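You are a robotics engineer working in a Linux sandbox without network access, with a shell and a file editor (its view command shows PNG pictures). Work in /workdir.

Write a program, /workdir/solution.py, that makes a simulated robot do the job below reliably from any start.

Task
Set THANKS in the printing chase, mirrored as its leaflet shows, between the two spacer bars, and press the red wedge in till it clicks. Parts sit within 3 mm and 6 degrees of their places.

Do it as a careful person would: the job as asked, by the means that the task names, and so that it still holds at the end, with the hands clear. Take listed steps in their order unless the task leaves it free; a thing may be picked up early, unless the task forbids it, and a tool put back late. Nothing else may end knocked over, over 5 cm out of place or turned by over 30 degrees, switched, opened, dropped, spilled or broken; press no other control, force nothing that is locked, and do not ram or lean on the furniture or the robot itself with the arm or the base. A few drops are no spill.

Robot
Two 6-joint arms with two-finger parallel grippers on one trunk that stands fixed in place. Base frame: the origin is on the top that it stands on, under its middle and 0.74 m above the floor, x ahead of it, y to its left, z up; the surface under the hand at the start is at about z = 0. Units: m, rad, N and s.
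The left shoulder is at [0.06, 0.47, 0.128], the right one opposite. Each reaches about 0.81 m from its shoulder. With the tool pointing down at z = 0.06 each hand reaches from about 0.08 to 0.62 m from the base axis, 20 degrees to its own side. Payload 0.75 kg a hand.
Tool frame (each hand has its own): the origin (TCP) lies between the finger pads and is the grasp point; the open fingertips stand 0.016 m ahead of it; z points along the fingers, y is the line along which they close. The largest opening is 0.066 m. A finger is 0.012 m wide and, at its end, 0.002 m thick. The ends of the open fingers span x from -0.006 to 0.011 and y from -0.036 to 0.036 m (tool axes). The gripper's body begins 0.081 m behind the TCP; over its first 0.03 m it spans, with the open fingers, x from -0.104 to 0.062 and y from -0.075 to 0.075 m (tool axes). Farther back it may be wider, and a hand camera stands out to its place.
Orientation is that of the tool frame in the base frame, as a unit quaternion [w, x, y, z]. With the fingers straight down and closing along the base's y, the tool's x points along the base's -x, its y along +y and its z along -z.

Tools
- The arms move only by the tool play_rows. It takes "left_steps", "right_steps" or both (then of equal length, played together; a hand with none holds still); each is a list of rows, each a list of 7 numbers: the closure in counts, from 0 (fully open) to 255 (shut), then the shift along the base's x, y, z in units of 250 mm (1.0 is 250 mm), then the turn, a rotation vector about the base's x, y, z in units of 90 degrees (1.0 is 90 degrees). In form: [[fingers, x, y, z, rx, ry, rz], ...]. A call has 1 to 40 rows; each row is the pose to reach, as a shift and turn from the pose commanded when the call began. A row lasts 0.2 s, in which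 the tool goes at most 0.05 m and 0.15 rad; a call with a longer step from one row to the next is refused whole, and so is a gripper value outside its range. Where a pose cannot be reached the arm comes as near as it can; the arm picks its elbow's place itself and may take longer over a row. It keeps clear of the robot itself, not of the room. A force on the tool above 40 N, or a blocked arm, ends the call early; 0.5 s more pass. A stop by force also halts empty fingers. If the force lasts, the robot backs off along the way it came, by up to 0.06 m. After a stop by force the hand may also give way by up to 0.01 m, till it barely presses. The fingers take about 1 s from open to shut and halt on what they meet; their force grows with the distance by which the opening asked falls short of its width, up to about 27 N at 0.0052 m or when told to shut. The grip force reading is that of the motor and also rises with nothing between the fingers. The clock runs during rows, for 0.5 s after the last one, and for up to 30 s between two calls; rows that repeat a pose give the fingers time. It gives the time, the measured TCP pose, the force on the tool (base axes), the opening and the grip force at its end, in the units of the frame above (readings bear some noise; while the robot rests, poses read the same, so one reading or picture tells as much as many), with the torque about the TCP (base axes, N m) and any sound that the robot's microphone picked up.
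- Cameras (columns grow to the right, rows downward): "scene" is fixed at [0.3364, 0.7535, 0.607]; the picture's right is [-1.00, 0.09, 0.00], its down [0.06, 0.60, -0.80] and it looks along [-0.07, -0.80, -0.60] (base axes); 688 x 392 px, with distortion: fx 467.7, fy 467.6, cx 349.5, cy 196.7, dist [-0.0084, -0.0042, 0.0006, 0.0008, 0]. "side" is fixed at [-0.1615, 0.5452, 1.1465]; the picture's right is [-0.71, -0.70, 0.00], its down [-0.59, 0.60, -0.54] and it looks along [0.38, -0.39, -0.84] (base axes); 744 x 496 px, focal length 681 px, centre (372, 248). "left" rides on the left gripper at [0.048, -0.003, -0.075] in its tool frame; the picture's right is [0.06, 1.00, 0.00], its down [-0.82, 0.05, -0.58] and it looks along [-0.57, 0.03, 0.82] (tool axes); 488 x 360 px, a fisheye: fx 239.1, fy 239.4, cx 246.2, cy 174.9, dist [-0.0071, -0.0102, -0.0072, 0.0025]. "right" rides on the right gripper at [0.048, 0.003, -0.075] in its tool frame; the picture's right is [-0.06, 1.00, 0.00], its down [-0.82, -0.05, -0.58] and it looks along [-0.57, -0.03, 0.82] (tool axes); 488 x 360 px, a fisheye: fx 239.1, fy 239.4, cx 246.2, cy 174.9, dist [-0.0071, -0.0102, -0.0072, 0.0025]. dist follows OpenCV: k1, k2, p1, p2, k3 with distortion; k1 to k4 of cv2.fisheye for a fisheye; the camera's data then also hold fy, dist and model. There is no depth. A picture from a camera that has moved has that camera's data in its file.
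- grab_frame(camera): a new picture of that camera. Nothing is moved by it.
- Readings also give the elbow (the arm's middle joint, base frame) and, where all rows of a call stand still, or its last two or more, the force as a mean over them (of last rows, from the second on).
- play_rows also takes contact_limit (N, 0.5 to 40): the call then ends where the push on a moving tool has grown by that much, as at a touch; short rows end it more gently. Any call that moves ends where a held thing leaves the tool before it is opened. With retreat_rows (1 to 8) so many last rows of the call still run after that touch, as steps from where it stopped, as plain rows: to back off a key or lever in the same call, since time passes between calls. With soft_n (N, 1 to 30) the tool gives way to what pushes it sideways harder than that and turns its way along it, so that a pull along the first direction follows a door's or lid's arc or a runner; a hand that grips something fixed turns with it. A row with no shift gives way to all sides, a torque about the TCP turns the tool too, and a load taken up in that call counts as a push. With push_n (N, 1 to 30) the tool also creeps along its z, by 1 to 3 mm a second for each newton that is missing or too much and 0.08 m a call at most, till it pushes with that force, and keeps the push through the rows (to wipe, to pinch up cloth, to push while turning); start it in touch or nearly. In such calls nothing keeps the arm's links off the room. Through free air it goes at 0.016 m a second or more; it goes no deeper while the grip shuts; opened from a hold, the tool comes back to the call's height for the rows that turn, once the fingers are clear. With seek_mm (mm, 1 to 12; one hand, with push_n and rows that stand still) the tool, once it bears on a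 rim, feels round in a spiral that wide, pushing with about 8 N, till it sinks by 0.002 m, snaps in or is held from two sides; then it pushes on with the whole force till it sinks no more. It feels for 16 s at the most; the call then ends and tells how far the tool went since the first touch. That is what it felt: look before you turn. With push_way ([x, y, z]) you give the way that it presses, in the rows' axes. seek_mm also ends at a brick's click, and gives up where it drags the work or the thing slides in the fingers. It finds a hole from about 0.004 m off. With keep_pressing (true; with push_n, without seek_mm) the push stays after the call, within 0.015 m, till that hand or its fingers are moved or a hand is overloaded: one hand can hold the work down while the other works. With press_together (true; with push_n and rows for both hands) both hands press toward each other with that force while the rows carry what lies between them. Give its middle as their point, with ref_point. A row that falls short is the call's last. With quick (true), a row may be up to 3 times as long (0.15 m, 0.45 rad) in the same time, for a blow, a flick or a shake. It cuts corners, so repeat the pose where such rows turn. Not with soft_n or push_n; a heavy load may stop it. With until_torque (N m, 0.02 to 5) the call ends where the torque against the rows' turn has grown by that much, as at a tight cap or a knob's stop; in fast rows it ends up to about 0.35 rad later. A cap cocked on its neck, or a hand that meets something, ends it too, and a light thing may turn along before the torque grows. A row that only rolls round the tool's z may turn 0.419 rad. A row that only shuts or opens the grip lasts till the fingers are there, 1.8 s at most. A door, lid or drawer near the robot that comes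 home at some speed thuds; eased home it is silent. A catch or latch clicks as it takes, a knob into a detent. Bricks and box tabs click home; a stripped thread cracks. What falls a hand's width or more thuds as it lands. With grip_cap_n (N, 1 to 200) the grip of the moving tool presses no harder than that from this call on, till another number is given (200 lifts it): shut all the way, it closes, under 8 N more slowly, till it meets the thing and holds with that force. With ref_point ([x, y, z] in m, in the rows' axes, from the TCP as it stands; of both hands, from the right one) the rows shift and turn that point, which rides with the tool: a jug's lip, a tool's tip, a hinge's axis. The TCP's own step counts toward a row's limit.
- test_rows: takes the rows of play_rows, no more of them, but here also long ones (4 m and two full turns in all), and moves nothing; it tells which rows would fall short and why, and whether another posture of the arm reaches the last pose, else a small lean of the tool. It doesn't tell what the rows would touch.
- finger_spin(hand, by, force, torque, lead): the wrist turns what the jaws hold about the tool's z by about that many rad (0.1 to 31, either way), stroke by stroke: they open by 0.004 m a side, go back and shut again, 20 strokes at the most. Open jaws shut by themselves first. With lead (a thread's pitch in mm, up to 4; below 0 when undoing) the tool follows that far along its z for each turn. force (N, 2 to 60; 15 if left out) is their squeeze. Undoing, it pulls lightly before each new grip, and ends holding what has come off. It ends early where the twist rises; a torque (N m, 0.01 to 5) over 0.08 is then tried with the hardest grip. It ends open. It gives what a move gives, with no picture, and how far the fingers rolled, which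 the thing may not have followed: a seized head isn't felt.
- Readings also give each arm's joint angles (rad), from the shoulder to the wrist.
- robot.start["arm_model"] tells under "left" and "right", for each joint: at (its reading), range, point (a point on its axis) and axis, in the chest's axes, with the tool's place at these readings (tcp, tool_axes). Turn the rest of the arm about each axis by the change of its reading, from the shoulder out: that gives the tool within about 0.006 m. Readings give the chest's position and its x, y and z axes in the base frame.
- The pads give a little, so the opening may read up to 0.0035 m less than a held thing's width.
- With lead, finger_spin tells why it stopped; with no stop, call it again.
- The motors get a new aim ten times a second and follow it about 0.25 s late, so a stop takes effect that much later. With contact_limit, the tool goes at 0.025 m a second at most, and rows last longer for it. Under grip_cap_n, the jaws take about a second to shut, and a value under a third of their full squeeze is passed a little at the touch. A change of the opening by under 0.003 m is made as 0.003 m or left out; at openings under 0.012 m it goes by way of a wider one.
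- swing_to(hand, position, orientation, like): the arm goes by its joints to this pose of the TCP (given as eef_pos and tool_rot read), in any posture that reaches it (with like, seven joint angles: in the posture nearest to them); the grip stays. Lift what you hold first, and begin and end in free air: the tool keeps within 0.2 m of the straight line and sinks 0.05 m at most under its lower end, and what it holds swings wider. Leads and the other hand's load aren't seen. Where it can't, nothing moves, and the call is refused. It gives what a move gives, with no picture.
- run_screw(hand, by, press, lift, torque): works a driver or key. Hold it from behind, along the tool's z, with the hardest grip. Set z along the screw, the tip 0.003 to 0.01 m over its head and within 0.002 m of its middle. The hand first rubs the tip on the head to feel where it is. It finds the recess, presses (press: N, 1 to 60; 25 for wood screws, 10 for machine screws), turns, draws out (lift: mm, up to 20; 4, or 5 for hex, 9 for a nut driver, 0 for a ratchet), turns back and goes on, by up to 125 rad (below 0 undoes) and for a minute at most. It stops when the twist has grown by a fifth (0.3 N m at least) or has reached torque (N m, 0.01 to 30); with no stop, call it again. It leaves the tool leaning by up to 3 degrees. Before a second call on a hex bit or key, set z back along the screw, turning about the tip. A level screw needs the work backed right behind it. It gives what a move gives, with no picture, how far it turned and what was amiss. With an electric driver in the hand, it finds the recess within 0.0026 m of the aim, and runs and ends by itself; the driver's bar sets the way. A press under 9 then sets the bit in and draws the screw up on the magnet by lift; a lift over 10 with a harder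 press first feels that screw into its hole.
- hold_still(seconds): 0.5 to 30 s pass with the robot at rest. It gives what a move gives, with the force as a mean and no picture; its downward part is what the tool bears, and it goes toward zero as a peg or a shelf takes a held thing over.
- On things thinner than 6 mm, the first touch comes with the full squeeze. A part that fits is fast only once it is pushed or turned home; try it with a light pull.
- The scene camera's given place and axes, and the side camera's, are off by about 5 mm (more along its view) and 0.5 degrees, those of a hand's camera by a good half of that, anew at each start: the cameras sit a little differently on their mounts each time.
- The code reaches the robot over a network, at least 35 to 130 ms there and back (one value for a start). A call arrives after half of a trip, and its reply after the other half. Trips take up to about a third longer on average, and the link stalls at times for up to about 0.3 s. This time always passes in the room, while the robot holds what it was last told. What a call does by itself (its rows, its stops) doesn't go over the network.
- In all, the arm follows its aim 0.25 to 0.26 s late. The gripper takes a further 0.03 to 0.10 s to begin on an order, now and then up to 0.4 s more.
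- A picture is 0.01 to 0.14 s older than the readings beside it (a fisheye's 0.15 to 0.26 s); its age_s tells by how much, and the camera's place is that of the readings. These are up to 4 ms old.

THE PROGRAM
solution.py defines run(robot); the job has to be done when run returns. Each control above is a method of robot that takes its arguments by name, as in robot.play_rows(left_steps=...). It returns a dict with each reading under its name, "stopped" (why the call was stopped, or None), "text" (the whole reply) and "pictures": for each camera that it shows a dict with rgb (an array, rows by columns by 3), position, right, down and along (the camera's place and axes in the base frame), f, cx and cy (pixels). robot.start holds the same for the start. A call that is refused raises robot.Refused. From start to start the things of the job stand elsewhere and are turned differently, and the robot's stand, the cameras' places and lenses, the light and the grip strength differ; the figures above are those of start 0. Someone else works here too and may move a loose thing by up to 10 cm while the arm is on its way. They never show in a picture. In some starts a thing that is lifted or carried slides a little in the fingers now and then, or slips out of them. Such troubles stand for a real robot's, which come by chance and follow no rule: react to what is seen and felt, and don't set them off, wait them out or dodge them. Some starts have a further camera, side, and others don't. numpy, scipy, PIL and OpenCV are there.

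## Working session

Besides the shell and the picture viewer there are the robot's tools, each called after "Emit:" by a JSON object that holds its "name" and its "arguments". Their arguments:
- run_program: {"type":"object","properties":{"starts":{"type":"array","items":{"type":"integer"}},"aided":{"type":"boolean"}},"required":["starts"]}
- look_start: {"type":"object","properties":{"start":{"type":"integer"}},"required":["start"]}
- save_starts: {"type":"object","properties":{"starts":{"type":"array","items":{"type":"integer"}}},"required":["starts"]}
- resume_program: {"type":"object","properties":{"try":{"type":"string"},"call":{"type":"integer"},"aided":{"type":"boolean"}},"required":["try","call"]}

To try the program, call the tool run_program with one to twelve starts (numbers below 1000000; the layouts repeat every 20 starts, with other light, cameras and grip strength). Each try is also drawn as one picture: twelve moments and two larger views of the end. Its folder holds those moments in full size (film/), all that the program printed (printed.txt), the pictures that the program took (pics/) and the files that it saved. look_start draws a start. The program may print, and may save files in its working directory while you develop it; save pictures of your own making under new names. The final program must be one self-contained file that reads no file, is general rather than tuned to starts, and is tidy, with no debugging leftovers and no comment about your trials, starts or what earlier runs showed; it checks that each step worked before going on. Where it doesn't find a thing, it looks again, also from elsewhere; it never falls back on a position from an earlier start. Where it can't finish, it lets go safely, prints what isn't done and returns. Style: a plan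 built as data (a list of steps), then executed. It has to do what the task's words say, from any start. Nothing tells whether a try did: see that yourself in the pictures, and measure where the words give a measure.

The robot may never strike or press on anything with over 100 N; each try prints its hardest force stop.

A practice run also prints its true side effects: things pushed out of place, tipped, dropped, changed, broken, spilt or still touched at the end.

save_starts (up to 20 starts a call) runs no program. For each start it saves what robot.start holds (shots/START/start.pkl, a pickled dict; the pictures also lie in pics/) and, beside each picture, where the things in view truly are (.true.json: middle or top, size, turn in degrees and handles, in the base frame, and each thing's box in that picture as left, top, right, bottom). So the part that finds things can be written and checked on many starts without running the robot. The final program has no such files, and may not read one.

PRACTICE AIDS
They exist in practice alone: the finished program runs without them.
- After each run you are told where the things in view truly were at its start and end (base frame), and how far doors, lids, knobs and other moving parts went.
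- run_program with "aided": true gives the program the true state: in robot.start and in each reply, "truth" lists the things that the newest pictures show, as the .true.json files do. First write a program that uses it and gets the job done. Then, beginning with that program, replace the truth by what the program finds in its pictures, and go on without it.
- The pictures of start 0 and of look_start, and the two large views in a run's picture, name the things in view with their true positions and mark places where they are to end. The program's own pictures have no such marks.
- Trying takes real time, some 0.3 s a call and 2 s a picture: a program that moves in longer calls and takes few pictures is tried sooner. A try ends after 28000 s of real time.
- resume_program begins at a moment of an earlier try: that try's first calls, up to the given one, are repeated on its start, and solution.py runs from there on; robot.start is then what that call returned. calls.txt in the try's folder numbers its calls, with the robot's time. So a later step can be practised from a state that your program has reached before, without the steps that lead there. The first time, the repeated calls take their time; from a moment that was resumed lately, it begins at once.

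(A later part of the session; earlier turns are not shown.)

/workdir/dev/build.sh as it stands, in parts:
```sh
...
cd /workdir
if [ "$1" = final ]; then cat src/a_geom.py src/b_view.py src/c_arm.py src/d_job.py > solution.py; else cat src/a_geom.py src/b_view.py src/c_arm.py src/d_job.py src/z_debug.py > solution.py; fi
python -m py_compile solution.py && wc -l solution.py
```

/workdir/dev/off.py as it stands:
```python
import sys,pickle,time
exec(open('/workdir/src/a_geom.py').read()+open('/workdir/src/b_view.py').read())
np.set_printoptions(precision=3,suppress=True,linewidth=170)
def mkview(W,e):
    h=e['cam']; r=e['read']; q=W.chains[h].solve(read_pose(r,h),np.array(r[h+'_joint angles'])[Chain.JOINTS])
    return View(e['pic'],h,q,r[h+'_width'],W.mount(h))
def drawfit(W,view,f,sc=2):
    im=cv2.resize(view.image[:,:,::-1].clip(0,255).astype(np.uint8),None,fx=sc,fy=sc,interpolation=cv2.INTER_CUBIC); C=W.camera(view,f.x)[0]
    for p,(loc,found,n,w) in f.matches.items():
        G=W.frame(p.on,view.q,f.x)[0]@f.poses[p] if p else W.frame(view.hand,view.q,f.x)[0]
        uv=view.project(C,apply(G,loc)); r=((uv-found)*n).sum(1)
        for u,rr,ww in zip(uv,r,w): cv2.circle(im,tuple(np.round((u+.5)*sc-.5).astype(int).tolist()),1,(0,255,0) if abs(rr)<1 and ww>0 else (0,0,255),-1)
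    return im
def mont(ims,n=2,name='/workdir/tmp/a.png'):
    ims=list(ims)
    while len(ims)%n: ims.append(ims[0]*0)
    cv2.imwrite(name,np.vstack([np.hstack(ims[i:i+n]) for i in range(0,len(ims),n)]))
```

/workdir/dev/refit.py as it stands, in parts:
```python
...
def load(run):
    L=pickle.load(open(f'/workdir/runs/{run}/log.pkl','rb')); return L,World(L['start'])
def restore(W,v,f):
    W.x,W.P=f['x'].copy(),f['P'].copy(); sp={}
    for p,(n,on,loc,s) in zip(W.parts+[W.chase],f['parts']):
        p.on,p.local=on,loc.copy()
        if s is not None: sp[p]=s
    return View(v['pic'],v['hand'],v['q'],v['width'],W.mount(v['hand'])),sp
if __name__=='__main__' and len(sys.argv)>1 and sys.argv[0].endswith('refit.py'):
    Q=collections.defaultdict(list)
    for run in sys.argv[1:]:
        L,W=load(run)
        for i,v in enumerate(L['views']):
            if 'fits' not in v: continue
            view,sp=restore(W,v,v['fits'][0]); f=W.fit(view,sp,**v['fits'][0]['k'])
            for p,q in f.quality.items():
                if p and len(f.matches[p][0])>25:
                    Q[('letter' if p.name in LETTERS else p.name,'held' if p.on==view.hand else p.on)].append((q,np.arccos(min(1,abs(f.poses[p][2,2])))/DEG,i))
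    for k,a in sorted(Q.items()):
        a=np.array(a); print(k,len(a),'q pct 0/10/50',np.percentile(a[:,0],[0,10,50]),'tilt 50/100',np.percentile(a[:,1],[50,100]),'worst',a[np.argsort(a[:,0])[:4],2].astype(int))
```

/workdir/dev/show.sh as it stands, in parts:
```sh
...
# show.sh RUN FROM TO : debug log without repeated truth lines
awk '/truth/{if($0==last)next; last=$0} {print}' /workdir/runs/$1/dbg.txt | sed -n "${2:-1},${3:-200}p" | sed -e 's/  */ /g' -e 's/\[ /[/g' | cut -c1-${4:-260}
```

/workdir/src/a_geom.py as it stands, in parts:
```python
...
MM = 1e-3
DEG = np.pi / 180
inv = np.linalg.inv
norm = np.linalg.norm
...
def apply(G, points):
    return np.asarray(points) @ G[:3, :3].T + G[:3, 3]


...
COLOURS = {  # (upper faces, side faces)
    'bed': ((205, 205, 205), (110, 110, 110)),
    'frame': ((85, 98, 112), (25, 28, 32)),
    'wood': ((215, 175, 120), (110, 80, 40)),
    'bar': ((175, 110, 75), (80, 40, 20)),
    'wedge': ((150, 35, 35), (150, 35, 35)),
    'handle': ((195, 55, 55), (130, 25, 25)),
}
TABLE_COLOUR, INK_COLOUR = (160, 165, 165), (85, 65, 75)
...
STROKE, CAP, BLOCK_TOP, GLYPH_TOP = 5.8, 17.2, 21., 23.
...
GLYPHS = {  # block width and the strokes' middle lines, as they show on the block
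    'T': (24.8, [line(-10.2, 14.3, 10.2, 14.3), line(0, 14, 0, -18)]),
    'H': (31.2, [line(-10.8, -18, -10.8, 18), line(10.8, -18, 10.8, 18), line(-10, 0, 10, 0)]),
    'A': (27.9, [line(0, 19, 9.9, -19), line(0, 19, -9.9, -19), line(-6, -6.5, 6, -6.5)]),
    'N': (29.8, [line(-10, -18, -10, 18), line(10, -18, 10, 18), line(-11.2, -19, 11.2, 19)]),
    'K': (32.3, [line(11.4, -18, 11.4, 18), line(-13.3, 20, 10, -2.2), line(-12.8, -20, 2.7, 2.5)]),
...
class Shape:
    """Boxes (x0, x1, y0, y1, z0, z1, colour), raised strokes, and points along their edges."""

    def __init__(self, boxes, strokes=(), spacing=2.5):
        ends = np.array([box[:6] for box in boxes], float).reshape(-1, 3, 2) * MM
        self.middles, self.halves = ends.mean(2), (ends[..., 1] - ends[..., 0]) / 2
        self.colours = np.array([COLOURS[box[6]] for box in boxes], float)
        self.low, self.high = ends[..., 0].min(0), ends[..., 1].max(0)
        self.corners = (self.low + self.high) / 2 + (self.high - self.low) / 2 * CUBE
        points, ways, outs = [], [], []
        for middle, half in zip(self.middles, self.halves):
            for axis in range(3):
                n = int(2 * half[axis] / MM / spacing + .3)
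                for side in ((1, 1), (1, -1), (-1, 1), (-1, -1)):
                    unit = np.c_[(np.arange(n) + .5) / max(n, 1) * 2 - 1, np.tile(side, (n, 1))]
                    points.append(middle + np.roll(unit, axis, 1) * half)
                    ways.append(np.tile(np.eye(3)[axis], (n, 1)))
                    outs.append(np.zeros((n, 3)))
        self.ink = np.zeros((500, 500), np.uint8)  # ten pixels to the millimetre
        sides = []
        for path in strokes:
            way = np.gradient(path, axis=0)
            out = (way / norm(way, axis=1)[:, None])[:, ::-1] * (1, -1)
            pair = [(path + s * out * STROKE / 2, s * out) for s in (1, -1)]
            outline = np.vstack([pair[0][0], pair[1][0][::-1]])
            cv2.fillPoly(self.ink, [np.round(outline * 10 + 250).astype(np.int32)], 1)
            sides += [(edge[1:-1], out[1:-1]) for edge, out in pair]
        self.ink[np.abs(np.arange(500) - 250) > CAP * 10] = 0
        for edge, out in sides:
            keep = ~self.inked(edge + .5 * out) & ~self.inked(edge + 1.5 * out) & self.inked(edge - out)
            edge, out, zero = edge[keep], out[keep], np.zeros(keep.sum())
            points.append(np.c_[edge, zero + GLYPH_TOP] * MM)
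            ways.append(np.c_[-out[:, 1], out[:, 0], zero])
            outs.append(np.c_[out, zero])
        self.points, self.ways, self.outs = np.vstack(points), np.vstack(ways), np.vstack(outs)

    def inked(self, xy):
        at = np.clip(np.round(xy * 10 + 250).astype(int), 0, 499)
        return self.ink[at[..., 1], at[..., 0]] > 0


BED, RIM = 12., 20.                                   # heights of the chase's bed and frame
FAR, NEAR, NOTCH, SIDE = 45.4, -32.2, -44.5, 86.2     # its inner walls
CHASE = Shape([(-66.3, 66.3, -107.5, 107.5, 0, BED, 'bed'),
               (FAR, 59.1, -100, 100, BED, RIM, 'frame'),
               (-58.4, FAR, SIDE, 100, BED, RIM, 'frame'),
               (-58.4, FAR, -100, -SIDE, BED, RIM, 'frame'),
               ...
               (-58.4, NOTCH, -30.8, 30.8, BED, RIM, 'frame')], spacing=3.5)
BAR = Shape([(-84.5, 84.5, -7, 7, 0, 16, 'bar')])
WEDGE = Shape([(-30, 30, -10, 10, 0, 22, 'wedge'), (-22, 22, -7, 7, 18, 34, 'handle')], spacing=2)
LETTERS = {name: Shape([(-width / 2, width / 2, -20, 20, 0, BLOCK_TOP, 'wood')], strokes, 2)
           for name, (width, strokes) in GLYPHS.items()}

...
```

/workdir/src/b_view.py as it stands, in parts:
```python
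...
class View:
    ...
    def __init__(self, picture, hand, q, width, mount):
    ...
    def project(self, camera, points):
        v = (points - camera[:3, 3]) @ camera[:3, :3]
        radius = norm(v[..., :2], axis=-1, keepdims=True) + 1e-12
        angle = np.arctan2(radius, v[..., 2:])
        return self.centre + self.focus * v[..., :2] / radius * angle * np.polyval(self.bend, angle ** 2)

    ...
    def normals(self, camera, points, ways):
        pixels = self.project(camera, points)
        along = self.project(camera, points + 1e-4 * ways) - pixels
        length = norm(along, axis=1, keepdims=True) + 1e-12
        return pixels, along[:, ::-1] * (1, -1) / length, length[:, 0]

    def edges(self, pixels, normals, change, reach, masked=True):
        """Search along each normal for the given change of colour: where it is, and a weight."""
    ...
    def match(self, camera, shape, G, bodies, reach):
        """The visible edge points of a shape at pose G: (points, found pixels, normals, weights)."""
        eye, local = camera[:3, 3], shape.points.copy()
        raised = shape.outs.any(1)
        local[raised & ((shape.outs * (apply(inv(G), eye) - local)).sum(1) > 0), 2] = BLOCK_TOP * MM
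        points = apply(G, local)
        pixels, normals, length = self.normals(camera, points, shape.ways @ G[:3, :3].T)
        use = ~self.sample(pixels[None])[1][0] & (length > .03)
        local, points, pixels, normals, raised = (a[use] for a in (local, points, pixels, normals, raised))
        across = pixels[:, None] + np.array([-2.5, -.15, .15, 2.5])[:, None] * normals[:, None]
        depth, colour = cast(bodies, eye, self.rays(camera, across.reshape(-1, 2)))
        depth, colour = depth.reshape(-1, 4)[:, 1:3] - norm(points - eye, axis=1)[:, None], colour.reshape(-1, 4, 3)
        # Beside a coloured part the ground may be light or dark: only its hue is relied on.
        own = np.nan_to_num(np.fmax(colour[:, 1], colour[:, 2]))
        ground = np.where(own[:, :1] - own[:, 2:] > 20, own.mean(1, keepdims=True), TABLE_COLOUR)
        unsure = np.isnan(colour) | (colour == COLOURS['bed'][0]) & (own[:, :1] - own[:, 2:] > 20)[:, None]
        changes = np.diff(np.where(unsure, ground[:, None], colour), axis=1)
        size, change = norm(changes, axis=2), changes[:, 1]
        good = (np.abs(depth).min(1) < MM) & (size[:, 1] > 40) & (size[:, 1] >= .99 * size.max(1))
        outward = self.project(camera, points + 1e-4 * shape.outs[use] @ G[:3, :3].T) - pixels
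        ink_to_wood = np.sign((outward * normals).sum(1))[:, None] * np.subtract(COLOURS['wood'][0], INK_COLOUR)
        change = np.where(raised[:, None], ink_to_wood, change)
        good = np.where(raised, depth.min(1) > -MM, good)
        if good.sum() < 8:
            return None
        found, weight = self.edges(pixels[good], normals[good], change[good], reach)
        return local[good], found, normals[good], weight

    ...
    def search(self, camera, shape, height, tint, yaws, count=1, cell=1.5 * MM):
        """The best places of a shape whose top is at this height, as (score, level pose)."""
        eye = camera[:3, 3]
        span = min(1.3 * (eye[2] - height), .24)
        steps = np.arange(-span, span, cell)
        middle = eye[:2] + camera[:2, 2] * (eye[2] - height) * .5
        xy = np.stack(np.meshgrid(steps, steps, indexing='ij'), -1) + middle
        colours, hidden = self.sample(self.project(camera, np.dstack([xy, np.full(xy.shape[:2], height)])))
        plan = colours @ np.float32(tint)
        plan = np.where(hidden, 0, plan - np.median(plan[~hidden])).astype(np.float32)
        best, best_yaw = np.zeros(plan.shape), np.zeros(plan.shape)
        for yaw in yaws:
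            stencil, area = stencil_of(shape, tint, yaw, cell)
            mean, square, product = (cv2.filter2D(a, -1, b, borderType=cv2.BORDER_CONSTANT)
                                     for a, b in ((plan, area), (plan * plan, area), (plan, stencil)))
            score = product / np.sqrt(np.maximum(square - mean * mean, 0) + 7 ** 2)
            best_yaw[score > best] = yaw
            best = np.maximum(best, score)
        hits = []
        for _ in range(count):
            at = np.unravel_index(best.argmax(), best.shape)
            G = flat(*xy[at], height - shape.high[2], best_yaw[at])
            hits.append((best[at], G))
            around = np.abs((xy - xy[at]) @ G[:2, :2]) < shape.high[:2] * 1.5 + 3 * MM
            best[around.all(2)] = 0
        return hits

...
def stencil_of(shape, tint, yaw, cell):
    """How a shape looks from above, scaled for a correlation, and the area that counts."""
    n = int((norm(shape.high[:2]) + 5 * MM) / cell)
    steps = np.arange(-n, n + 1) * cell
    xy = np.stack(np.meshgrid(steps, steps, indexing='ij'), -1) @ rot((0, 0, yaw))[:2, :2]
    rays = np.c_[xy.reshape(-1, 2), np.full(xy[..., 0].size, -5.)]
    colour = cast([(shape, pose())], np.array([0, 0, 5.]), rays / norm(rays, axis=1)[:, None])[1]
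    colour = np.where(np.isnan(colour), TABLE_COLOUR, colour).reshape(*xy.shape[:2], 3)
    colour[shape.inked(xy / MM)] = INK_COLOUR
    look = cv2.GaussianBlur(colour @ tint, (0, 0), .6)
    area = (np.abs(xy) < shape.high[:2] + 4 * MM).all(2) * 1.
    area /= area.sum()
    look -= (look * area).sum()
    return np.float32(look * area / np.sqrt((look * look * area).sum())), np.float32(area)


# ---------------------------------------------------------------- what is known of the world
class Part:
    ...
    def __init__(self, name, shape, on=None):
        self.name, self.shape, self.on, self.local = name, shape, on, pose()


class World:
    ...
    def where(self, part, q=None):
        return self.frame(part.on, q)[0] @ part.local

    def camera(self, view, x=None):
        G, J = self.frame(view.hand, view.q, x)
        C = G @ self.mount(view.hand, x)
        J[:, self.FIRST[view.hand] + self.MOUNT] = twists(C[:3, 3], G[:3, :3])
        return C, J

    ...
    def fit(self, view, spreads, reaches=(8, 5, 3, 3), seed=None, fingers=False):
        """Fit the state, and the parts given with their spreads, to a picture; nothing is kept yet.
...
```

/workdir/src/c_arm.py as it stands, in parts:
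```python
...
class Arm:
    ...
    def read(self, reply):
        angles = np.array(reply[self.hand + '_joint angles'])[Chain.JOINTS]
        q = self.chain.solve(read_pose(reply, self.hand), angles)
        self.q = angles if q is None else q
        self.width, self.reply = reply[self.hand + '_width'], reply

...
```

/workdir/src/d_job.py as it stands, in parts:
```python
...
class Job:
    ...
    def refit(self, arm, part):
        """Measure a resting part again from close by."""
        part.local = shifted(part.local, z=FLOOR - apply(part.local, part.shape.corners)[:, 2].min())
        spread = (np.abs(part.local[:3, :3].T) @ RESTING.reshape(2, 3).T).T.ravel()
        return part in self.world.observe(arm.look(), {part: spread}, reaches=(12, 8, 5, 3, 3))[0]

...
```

View /workdir/tmp/a.png

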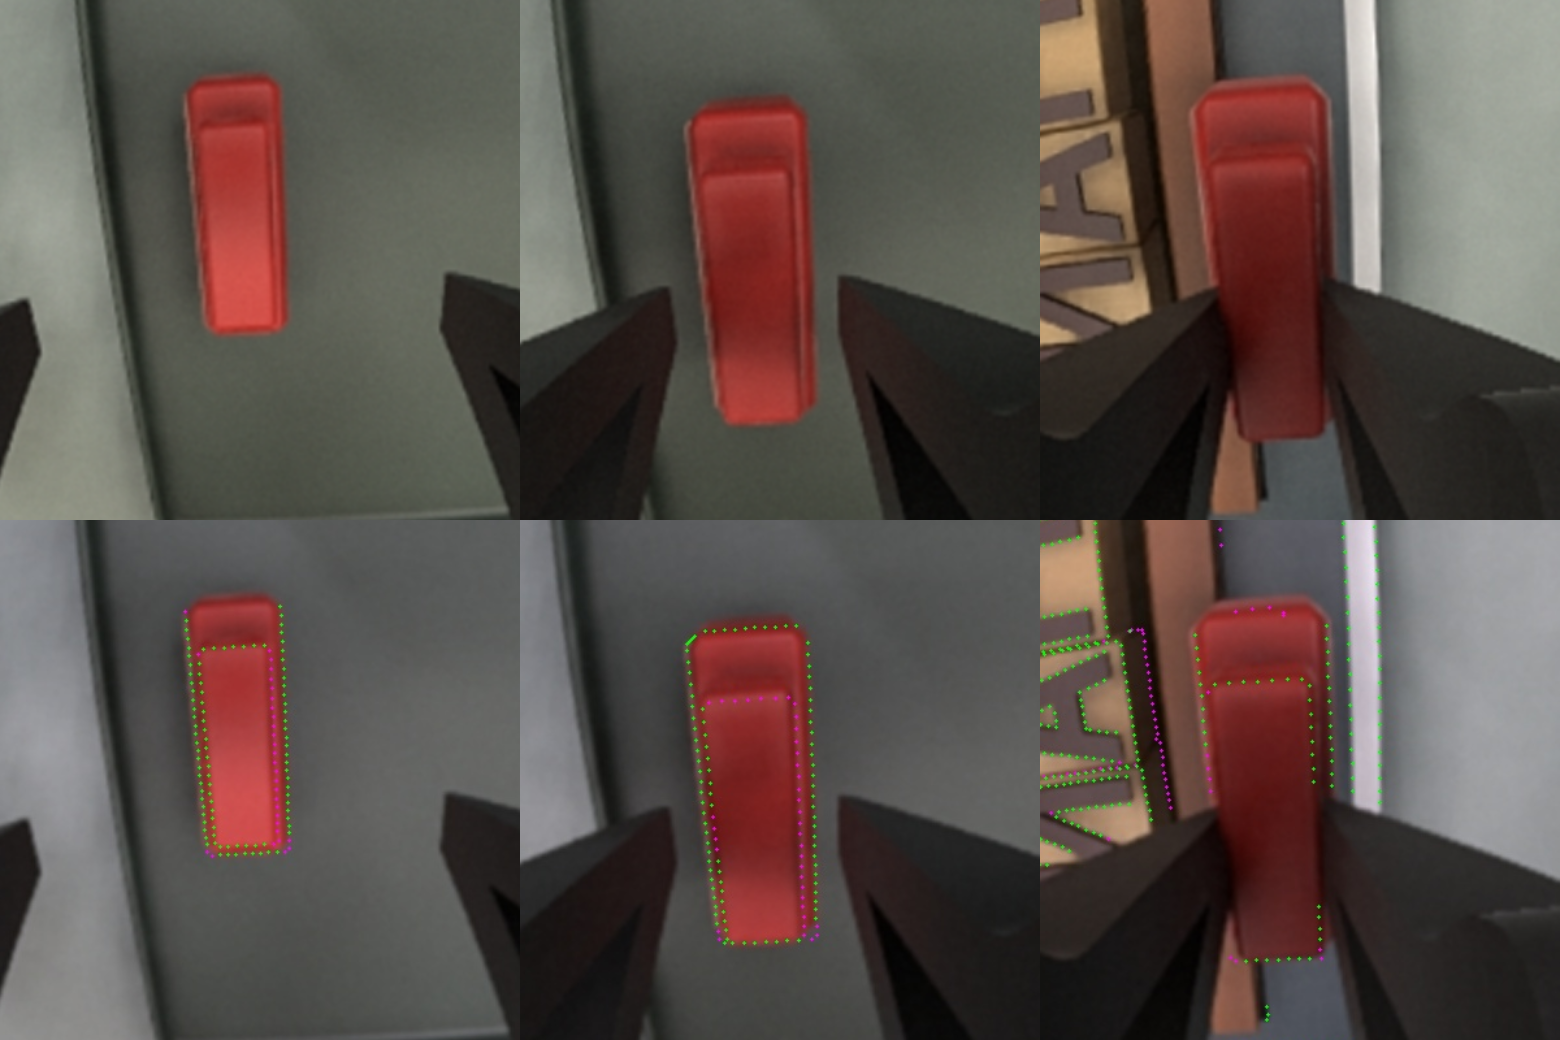

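```bash
cd /workdir; python - <<'E'
s=open('src/a_geom.py').read()
s=s.replace('''    def __init__(self, boxes, strokes=(), spacing=2.5):
''','''    def __init__(self, boxes, strokes=(), spacing=2.5, radius=0.):
''')
s=s.replace('''        points, ways, outs = [], [], []
        for middle''','''        self.radius = radius * MM
        points, ways, outs = [], [], []
        for middle''')
s=s.replace('''                    unit = np.c_[(np.arange(n) + .5) / max(n, 1) * 2 - 1, np.tile(side, (n, 1))]
                    points.append(middle + np.roll(unit, axis, 1) * half)
                    ways.append(np.tile(np.eye(3)[axis], (n, 1)))
                    outs.append(np.zeros((n, 3)))
''','''                    way, out = np.eye(3)[axis], np.roll((0, *side), axis)
                    along = ((np.arange(n) + .5) / n * 2 - 1) * (half[axis] - self.radius)
                    points.append(middle + out * half + along[:, None] * way)
                    ways.append(np.tile(way, (n, 1)))
                    outs.append(np.tile(out, (n, 1)))
        on_boxes = sum(map(len, points))
''')
s=s.replace('''        self.points, self.ways, self.outs = np.vstack(points), np.vstack(ways), np.vstack(outs)
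''','''        self.points, self.ways, self.outs = np.vstack(points), np.vstack(ways), np.vstack(outs)
        self.raised = np.arange(len(self.points)) >= on_boxes

    def outline(self, eye):
        """The edge points as they show from eye: on sharp boxes, and with the edges rounded."""
        facing = self.outs * (eye - self.points)
        sharp = self.points.copy()
        sharp[self.raised & (facing.sum(1) > 0), 2] = BLOCK_TOP * MM
        grazed = self.outs * (np.abs(facing).sum(1, keepdims=True) - np.abs(facing))
        grazed /= norm(grazed, axis=1, keepdims=True) + 1e-12
        return sharp, sharp + self.radius * (grazed - self.outs) * ~self.raised[:, None]
''')
open('src/a_geom.py','w').write(s)
s=open('src/b_view.py').read()
s=s.replace('''        eye, local = camera[:3, 3], shape.points.copy()
        raised = shape.outs.any(1)
        local[raised & ((shape.outs * (apply(inv(G), eye) - local)).sum(1) > 0), 2] = BLOCK_TOP * MM
        points = apply(G, local)
''','''        eye = camera[:3, 3]
        sharp, local = shape.outline(apply(inv(G), eye))
        points = apply(G, sharp)
''')
s=s.replace("for a in (local, points, pixels, normals, raised))","for a in (local, points, pixels, normals, shape.raised))")
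s=s.replace("self.edges(pixels[good], normals[good], change[good], reach)","self.edges(self.project(camera, apply(G, local[good])), normals[good], change[good], reach)")
open('src/b_view.py','w').write(s)
E
cat > tmp/o3.py <<'E'
exec(open('/workdir/dev/refit.py').read())
LOOSE=np.array([4e-3,4e-3,5e-3,.005,.005,.1])
def go(name,runs,setup,kinds):
    Q=collections.defaultdict(list)
    for run in runs:
        L,W=LL[run]
        for i,v in enumerate(L['views']):
            if 'fits' not in v: continue
            f0=v['fits'][-1]
            if not any(n in kinds and s is not None for n,on,loc,s in v['fits'][0]['parts']) : continue
            if name!='wedge' and i%2: continue
            view,sp=restore(W,v,v['fits'][0])
            for p in W.parts:
                if p.name in kinds:
                    p.shape=setup(p.name)
                    if p in sp and p.on!=view.hand: sp[p]=LOOSE
            f=W.fit(view,sp,**v['fits'][0]['k'])
            for p,q in f.quality.items():
                if p and p.name in kinds and len(f.matches[p][0])>25:
                    Q['held' if p.on==view.hand else p.on].append((q,np.arccos(min(1,abs(f.poses[p][2,2])))/DEG,f.poses[p][2,3]*1e3))
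    for k,a in sorted(Q.items()):
        a=np.array(a); print('   ',k,len(a),'q',np.percentile(a[:,0],[0,10,50]).round(2),'tilt',np.percentile(a[:,1],[50,100]).round(1),'z %.1f +- %.1f'%(np.median(a[:,2]),a[:,2].std()))
runs=['015_start19','015_start0','015_start3']; LL={r:load(r) for r in runs}
if sys.argv[1]=='w':
  COLOURS['plain']=((150,35,35),)*2
  for col in ('handle','plain'):
    for r in (0,1.5,2.5,3.5):
        print(col,r); S=Shape([(-30,30,-10,10,0,22,'wedge'),(-22,22,-7,7,18,34,col)],spacing=2,radius=r); go('wedge',runs,lambda n:S,['wedge'])
else:
  for r in (0,.6,1.2):
    print('bar',r); S=Shape([(-84.5,84.5,-7,7,0,16,'bar')],radius=r); go('bar',runs[:1],lambda n:S,['bar'])
    print('letter',r); T={name: Shape([(-width / 2, width / 2, -20, 20, 0, BLOCK_TOP, 'wood')], strokes, 2,r) for name, (width, strokes) in GLYPHS.items()}; go('l',runs[:1],lambda n:T[n],list(LETTERS))
E
python tmp/o3.py w > tmp/w.txt & python tmp/o3.py l; wait; cat tmp/w.txt
```

```text
bar 0
    chase 14 q [0.32 0.49 0.96] tilt [0.2 0.3] z 11.3 +- 3.7
    held 2 q [0.82 0.83 0.86] tilt [1.1 1.5] z 25.1 +- 1.7
    table 4 q [0.71 0.79 0.99] tilt [0.1 0.2] z 3.4 +- 2.9
letter 0
    chase 37 q [0.67 0.78 0.88] tilt [0.2 0.3] z 11.1 +- 1.0
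    held 11 q [0.67 0.72 0.78] tilt [0.5 3.5] z 28.7 +- 1.5
    table 16 q [0.79 0.82 0.91] tilt [0.1 0.2] z 3.4 +- 2.5
bar 0.6
    chase 14 q [0.31 0.53 0.96] tilt [0.2 0.4] z 11.7 +- 3.3
    held 2 q [0.84 0.84 0.86] tilt [1.2 1.4] z 24.6 +- 1.8
    table 4 q [0.73 0.81 1.  ] tilt [0.1 0.2] z 4.0 +- 3.1
letter 0.6
    chase 38 q [0.65 0.8  0.87] tilt [0.2 0.3] z 11.5 +- 1.0
    held 11 q [0.77 0.77 0.83] tilt [0.4 2.4] z 28.4 +- 1.3
    table 16 q [0.82 0.87 0.96] tilt [0.1 0.2] z 3.9 +- 2.5
bar 1.2
    chase 14 q [0.32 0.52 0.96] tilt [0.2 0.2] z 11.6 +- 3.4
    held 2 q [0.81 0.82 0.86] tilt [1.2 1.3] z 24.1 +- 1.8
    table 4 q [0.78 0.84 1.  ] tilt [0.1 0.2] z 4.5 +- 3.1
letter 1.2
    chase 38 q [0.75 0.82 0.89] tilt [0.1 0.4] z 11.8 +- 1.1
    held 11 q [0.76 0.78 0.88] tilt [0.6 1.3] z 28.1 +- 1.2
    table 16 q [0.85 0.88 0.97] tilt [0.1 0.2] z 4.1 +- 2.4
handle 0
    held 3 q [0.71 0.73 0.79] tilt [5.5 6. ] z 46.0 +- 0.5
    table 32 q [0.59 0.68 0.8 ] tilt [0.1 0.6] z -0.7 +- 2.0
handle 1.5
    held 3 q [0.75 0.76 0.83] tilt [5.5 6.2] z 44.9 +- 0.5
    table 32 q [0.64 0.71 0.84] tilt [0.1 0.6] z 1.3 +- 1.8
handle 2.5
    held 3 q [0.74 0.75 0.75] tilt [5.5 6.3] z 44.9 +- 0.6
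    table 32 q [0.69 0.71 0.83] tilt [0.2 0.7] z 2.8 +- 1.7
handle 3.5
    held 3 q [0.68 0.7  0.77] tilt [5.6 6.5] z 44.4 +- 0.5
    table 32 q [0.65 0.71 0.84] tilt [0.2 0.7] z 4.1 +- 2.0
plain 0
    held 3 q [0.61 0.64 0.76] tilt [ 3.9 10.4] z 44.8 +- 1.3
    table 31 q [0.83 0.89 0.93] tilt [0.1 0.4] z 0.5 +- 1.5
plain 1.5
    held 3 q [0.81 0.82 0.86] tilt [ 2.3 10.2] z 46.2 +- 1.7
    table 31 q [0.88 0.88 0.97] tilt [0.1 0.4] z 2.5 +- 1.5
plain 2.5
    held 3 q [0.84 0.85 0.86] tilt [ 2.7 10.3] z 45.2 +- 1.8
    table 31 q [0.86 0.88 0.98] tilt [0.1 0.4] z 3.9 +- 1.7
plain 3.5
    held 3 q [0.82 0.83 0.84] tilt [ 2.2 10.5] z 44.8 +- 2.0
    table 31 q [0.8  0.82 0.99] tilt [0.1 0.4] z 5.2 +- 2.1
```

```bash
cd /workdir; cat > dev/tail.sh <<'E'
#!/bin/bash
# tail.sh RUN 'awk regex of first line' NTH COUNT
awk -v pat="$2" -v nth="${3:-1}" '$0~pat{n++} n>=nth' /workdir/runs/$1/dbg.txt | awk '/truth/{if($0==last)next; last=$0; if(!ENVIRON["ALL"]){gsub(/[a-z] b\([^)]*\) /,"")}; sub(/ *truth/,"   T:")} {print}' | sed -e 's/  */ /g' -e 's/\[ /[/g' | if [ -z "$ALL" ]; then sed -E 's/[SKNAHT] [01]\.[0-9]+\/[0-9]+ \([^)]*\) \| //g'; else cat; fi | cut -c1-${W:-250} | head -${4:-50}
E
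chmod +x dev/tail.sh; dev/tail.sh 015_start1 '> place ..bar' 2 40; grep -n -B12 -A3 "^> locate [NH]" runs/015_start1/dbg.txt | grep -v truth | grep -E 'v[0-9]|>' | cut -c1-200 | grep -v chase
```

```text
> place ('bar', 'right')
 T: spa(36 1 20 y90 t0) chase [0.34, 0.01, 0.01] -90.0
 c258 mv r 13 (305.1 -116.0 68.6 y-135.9 t0.3) err [1.72 -2.63 -1.52] [-0.06 0.01 -0.17] F [-3.3 -6.7 -0.5] w 12.7
 T: spa(36 1 20 y90 t0) spa(-22 -1 51 y90 t4) chase [0.34, 0.01, 0.01] -90.0
 c259 mv r 13 (311.6 -21.4 71.2 y-89.3 t0.4) err [1.28 -0.37 0.47] [0.02 0.27 -0.32] F [-5. -10. -1.9] w 12.7
 c260 v64 bar 1.00/31 (36.5 0.4 11.1 y90.1 t0.3) | chase 0.88/154 [333.51 11.63 0.68] | bar 0.80/86 (-31.7 -0.1 26.7 y-179.6 t3.9) =(-22.0 -1.4 44.5 y89.7 t4.1)
 T: spa(36 1 20 y90 t0) spa(-25 3 31 y91 t1) chase [0.34, 0.01, 0.01] -90.0
 c261 mv r 5 (308.9 -18.5 48.9 y-88.5 t4.2) err [-1.95 3.6 0.38] [0.27 -0.22 0.36] F [5.2 9.3 -1.7] w 12.7
 T: spa(36 1 20 y90 t0) spa(-22 1 31 y90 t1) chase [0.34, 0.01, 0.01] -90.0
 c262 mv r 1 (311.1 -21.0 48.6 y-88.7 t4.1) err [0.26 1.12 0.09] [-0.08 0.09 -0.16] F [5.4 10.8 -1.9] w 12.7
 c263 v65 bar 0.97/31 (36.6 -0.4 11.1 y90.2 t0.3) | chase 0.76/166 [333.58 11.79 0.62] | bar 0.75/84 (-34.1 -0.1 27.7 y-179.5 t4.0) =(-22.6 2.4 23.0 y90.2 t0.3)
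 T: spa(36 1 20 y90 t0) spa(-23 -1 30 y90 t1) chase [0.34, 0.01, 0.01] -90.0
 c264 mv r 1 (310.3 -23.3 47.7 y-88.7 t4.2) err [-0.71 1.13 -0.57] [-0.09 0.01 0.04] F [4.1 9.6 -0.7] w 12.7
 T: spa(36 1 20 y90 t0) spa(-23 -2 30 y90 t1) chase [0.34, 0.01, 0.01] -90.0
 c265 mv r 1 (310.8 -23.8 47.9 y-88.7 t4.2) err [-0.21 0.64 -0.37] [0. 0. 0.] F [4.3 8.3 -2.7] w 12.7
 T: spa(36 1 20 y90 t0) spa(-23 -2 32 y90 t1) chase [0.34, 0.01, 0.01] -90.0
 c266 mv r 1 (310.8 -24.6 49.0 y-88.7 t4.2) err [-0.2 -0.16 0.75] [0. -0. -0.] F [5.4 9.3 -2. ] w 12.7
 T: spa(36 1 20 y90 t0) spa(-21 -2 27 y90 t1) chase [0.34, 0.01, 0.01] -90.0
 c267 mv r 3 (312.0 -24.6 45.3 y-88.8 t4.7) err [0.98 -0.13 5.01] [0.65 -0.24 0.05] F [0.7 1.5 4.9] w 12.7
 T: spa(36 1 20 y90 t0) spa(-21 -3 24 y90 t3) chase [0.34, 0.01, 0.01] -90.0
 c268 mv r 2 (311.9 -24.8 43.3 y-88.8 t4.6) err [0.88 -0.34 3.01] [0.56 -0.16 0.06] F [-4.2 -9. 3.7] w 12.7
 T: spa(37 1 20 y90 t0) spa(-21 -2 24 y90 t3) chase [0.34, 0.01, 0.01] -90.0
 c269 mv r 2 (312.2 -24.3 43.2 y-89.0 t4.2) err [1.2 -1.34 2.91] [0.15 0.07 -0.1 ] F [-4.4 -9.8 5.7] w 12.7
 c270 mv r 2 (312.0 -24.0 43.5 y-89.0 t4.3) err [0.97 1.95 3.21] [0.24 -0.34 -0.12] F [5.5 7.7 3.2] w 12.7
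 c271 mv r 2 (312.0 -23.9 43.4 y-88.8 t4.2) err [-0.43 0.54 3.1 ] [0.22 0.15 0.15] F [-3.2 -4.8 7.2] w 12.7
 c272 mv r 2 (312.0 -23.5 43.2 y-88.8 t4.3) err [2.48 0.97 2.9 ] [0.24 -0.34 0.05] F [2.2 2.1 12.9] w 12.7
 T: spa(37 1 20 y90 t0) spa(-26 -3 43 y90 t1) chase [0.34, 0.01, 0.01] -90.0
 c273 mv r 4 (307.1 -24.8 60.9 y-88.8 t3.3) err [-4.84 -1.37 -10.61] [-1. 0.59 0.08] F [-0.5 -0.2 -4.4] w 12.7
256-> release (9.0 44.9 16.9 y-90.2 t0.5)
265:> locate N
266-> pick ('N', '(312.6 248.0 5.4 y-106.8 t0.1)', 'left', '(3.6 0.0 29.5 y180.0 t0.0)', np.float64(0.052000000000000005), True, np.float64(0.3))
272-   c129 v35 N 0.24/194 (314.9 246.2 3.7 y-105.4 t0.1)
273-   c129 v35 
275-   c130 v36 A 0.91/174 (412.6 254.6 3.2 y-175.8 t0.1) | N 0.94/191 (317.1 254.1 3.9 y-105.3 t0.1) | R 0.84/177 (332.0 200.3 4.6 y-92.9 t0.1)
276:> locate N
277-> pick ('N', '(317.1 254.1 3.9 y-105.3 t0.1)', 'left', '(3.6 0.0 29.5 y180.0 t0.0)', np.float64(0.052000000000000005), True, np.float64(0.3))
379-> release (10.6 -15.2 16.4 y-90.3 t0.3)
387-   c182 v46 A 0.84/159 (10.2 -14.5 11.8 y-90.4 t0.0) | N 0.89/152 (9.6 14.8 12.0 y-89.9 t0.1) | K 0.79/140 (9.5 46.4 11.7 y-90.4 t0.2) | S 0.96/122 (8.1 75.3 11.1 y-90.0 t0.2) | bar 0.66/119 (37.8
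388:> locate H
389-> pick ('H', '(383.7 173.5 4.5 y-92.4 t0.0)', 'left', '(7.6 0.0 29.5 y180.0 t0.0)', np.float64(0.052000000000000005), True, np.float64(0.6))
397-   c186 v47 H 0.33/186 (388.2 173.9 3.8 y-91.0 t0.0)
398-   c186 v47 
400-   c187 v48 H 0.99/181 (388.6 181.9 3.8 y-91.1 t0.0) | R 0.94/144 (330.7 200.3 4.6 y-93.0 t0.0)
401:> locate H
402-> pick ('H', '(388.6 181.9 3.8 y-91.1 t0.0)', 'left', '(7.6 0.0 29.5 y180.0 t0.0)', np.float64(0.052000000000000005), True, np.float64(0.6))
```

```bash
cd /workdir; python - <<'E'
import cv2,numpy as np,pickle
L=pickle.load(open('runs/015_start1/log.pkl','rb'))
ims=[cv2.imread('runs/015_start1/v%03d.jpg'%i)[0:720,240:740] for i in (63,64,65)]
cv2.imwrite('tmp/a.png',np.hstack(ims))
E
```

```text
(no output)
```

View /workdir/tmp/a.png

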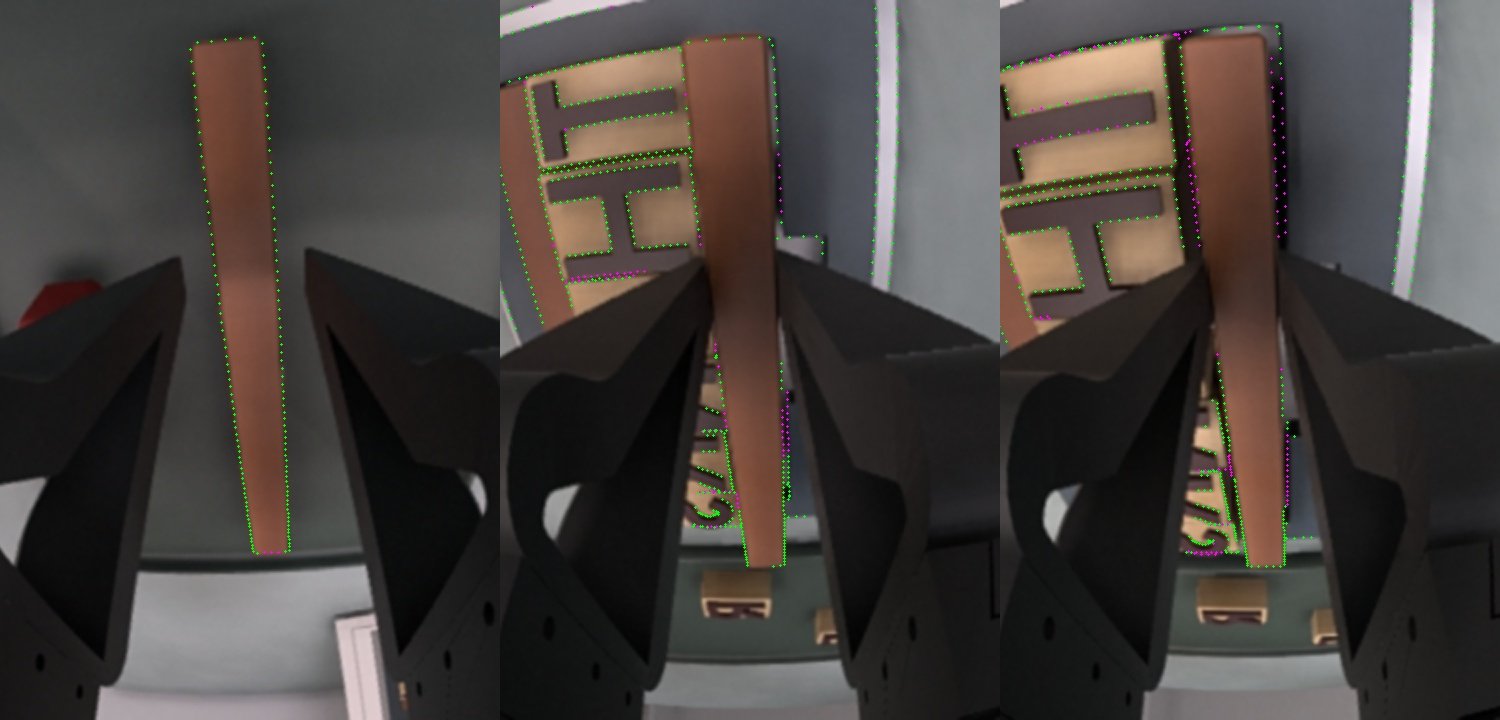

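```bash
cd /workdir; python - <<'E'
s=open('src/a_geom.py').read()
s=s.replace("""BAR = Shape([(-84.5, 84.5, -7, 7, 0, 16, 'bar')])""","""BAR = Shape([(-84.5, 84.5, -7, 7, 0, 16, 'bar')], radius=1)""")
s=s.replace("""(-22, 22, -7, 7, 18, 34, 'handle')], spacing=2)""","""(-22, 22, -7, 7, 18, 34, 'wedge')], spacing=2, radius=2.5)""")
s=s.replace("""strokes, 2)
""","""strokes, 2, 1.3)
""")
s=s.replace("""    'handle': ((195, 55, 55), (130, 25, 25)),
""","")
open('src/a_geom.py','w').write(s)
s=open('src/b_view.py').read()
a=s.index("        # Beside a coloured part"); b=s.index("        outward = self.project")
s=s[:a]+'''        colour = np.where(np.isnan(colour), TABLE_COLOUR, colour)
        changes = np.diff(colour, axis=1)
        # Grey ground beside a coloured part may be lit or in shadow: only the hue is relied on there.
        coloured = colour[:, 1:3, 0] - colour[:, 1:3, 2] > 20
        changes -= changes.mean(2, keepdims=True) * (coloured[:, 0] != coloured[:, 1])[:, None, None]
        change = changes[:, 1]
        likeness = (changes * change[:, None]).sum(2)
        good = (np.abs(depth).min(1) < MM) & (norm(change, axis=1) > 40) & (likeness[:, 1] >= .99 * likeness.max(1))
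'''+s[b:]
open('src/b_view.py','w').write(s)
s=open('dev/refit.py').read()
a=s.index("if __name__")
s=s[:a]+'''if __name__=='__main__' and len(sys.argv)>1 and sys.argv[0].endswith('refit.py'):
    Q=collections.defaultdict(list); pics={}
    for run in sys.argv[2:]:
        L,W=load(run)
        for i,v in enumerate(L['views']):
            if 'fits' not in v: continue
            view,sp=restore(W,v,v['fits'][0]); f=W.fit(view,sp,**v['fits'][0]['k']); pics[run,i]=drawfit(W,view,f)
            for p,q in f.quality.items():
                if p and len(f.matches[p][0])>25:
                    Q[('letter' if p.name in LETTERS else p.name)+'-'+('held' if p.on==view.hand else p.on)].append((q,np.arccos(min(1,abs(f.poses[p][2,2])))/DEG,f.poses[p][2,3]*1e3,(run,i),p.name))
    for k,a in sorted(Q.items()):
        a.sort(key=lambda t:t[0]); b=np.array([t[:3] for t in a]); print(k,len(a),'q',np.percentile(b[:,0],[0,10,50]),'tilt',np.percentile(b[:,1],[50,100]),'z %.1f'%np.median(b[:,2]),[t[3][0][4:]+':%d%s'%(t[3][1],t[4][0]) for t in a[:4]])
    mont([pics[t[3]][:640,150:830] for k in sys.argv[1].split(',') for t in Q[k][:4//len(sys.argv[1].split(','))]])
'''
open('dev/refit.py','w').write(s)
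E
time python dev/refit.py bar-chase 015_start19 015_start1
```

```text
bar-chase 50 q [0.345 0.538 0.774] tilt [0.218 0.407] z 11.2 ['start19:60b', 'start19:82b', 'start19:51b', 'start19:45b']
bar-held 8 q [0.825 0.859 0.952] tilt [0.897 2.727] z 24.2 ['start19:73b', 'start19:72b', 'start1:64b', 'start1:22b']
bar-table 15 q [0.742 0.895 1.   ] tilt [0.13  0.318] z 3.6 ['start19:18b', 'start1:18b', 'start1:20b', 'start1:21b']
chase-chase 83 q [0.645 0.82  0.922] tilt [0. 0.] z 0.0 ['start19:81c', 'start1:65c', 'start19:73c', 'start1:5c']
letter-chase 142 q [0.591 0.801 0.895] tilt [0.129 0.322] z 11.7 ['start19:67H', 'start1:44N', 'start1:65S', 'start19:73S']
letter-held 29 q [0.764 0.807 0.893] tilt [0.562 3.124] z 28.2 ['start19:67T', 'start1:40N', 'start1:32K', 'start1:39N']
letter-table 68 q [0.168 0.869 0.972] tilt [0.05  0.397] z 4.4 ['start1:35N', 'start1:47H', 'start1:36R', 'start19:55H']
wedge-held 3 q [0.82  0.823 0.833] tilt [2.195 7.803] z 43.5 ['start19:82w', 'start19:80w', 'start19:81w']
wedge-table 7 q [0.844 0.917 1.   ] tilt [0.139 0.409] z 3.1 ['start19:79w', 'start19:76w', 'start19:19w', 'start19:75w']
real	0m10.678s
user	0m11.535s
sys	0m0.244s
```

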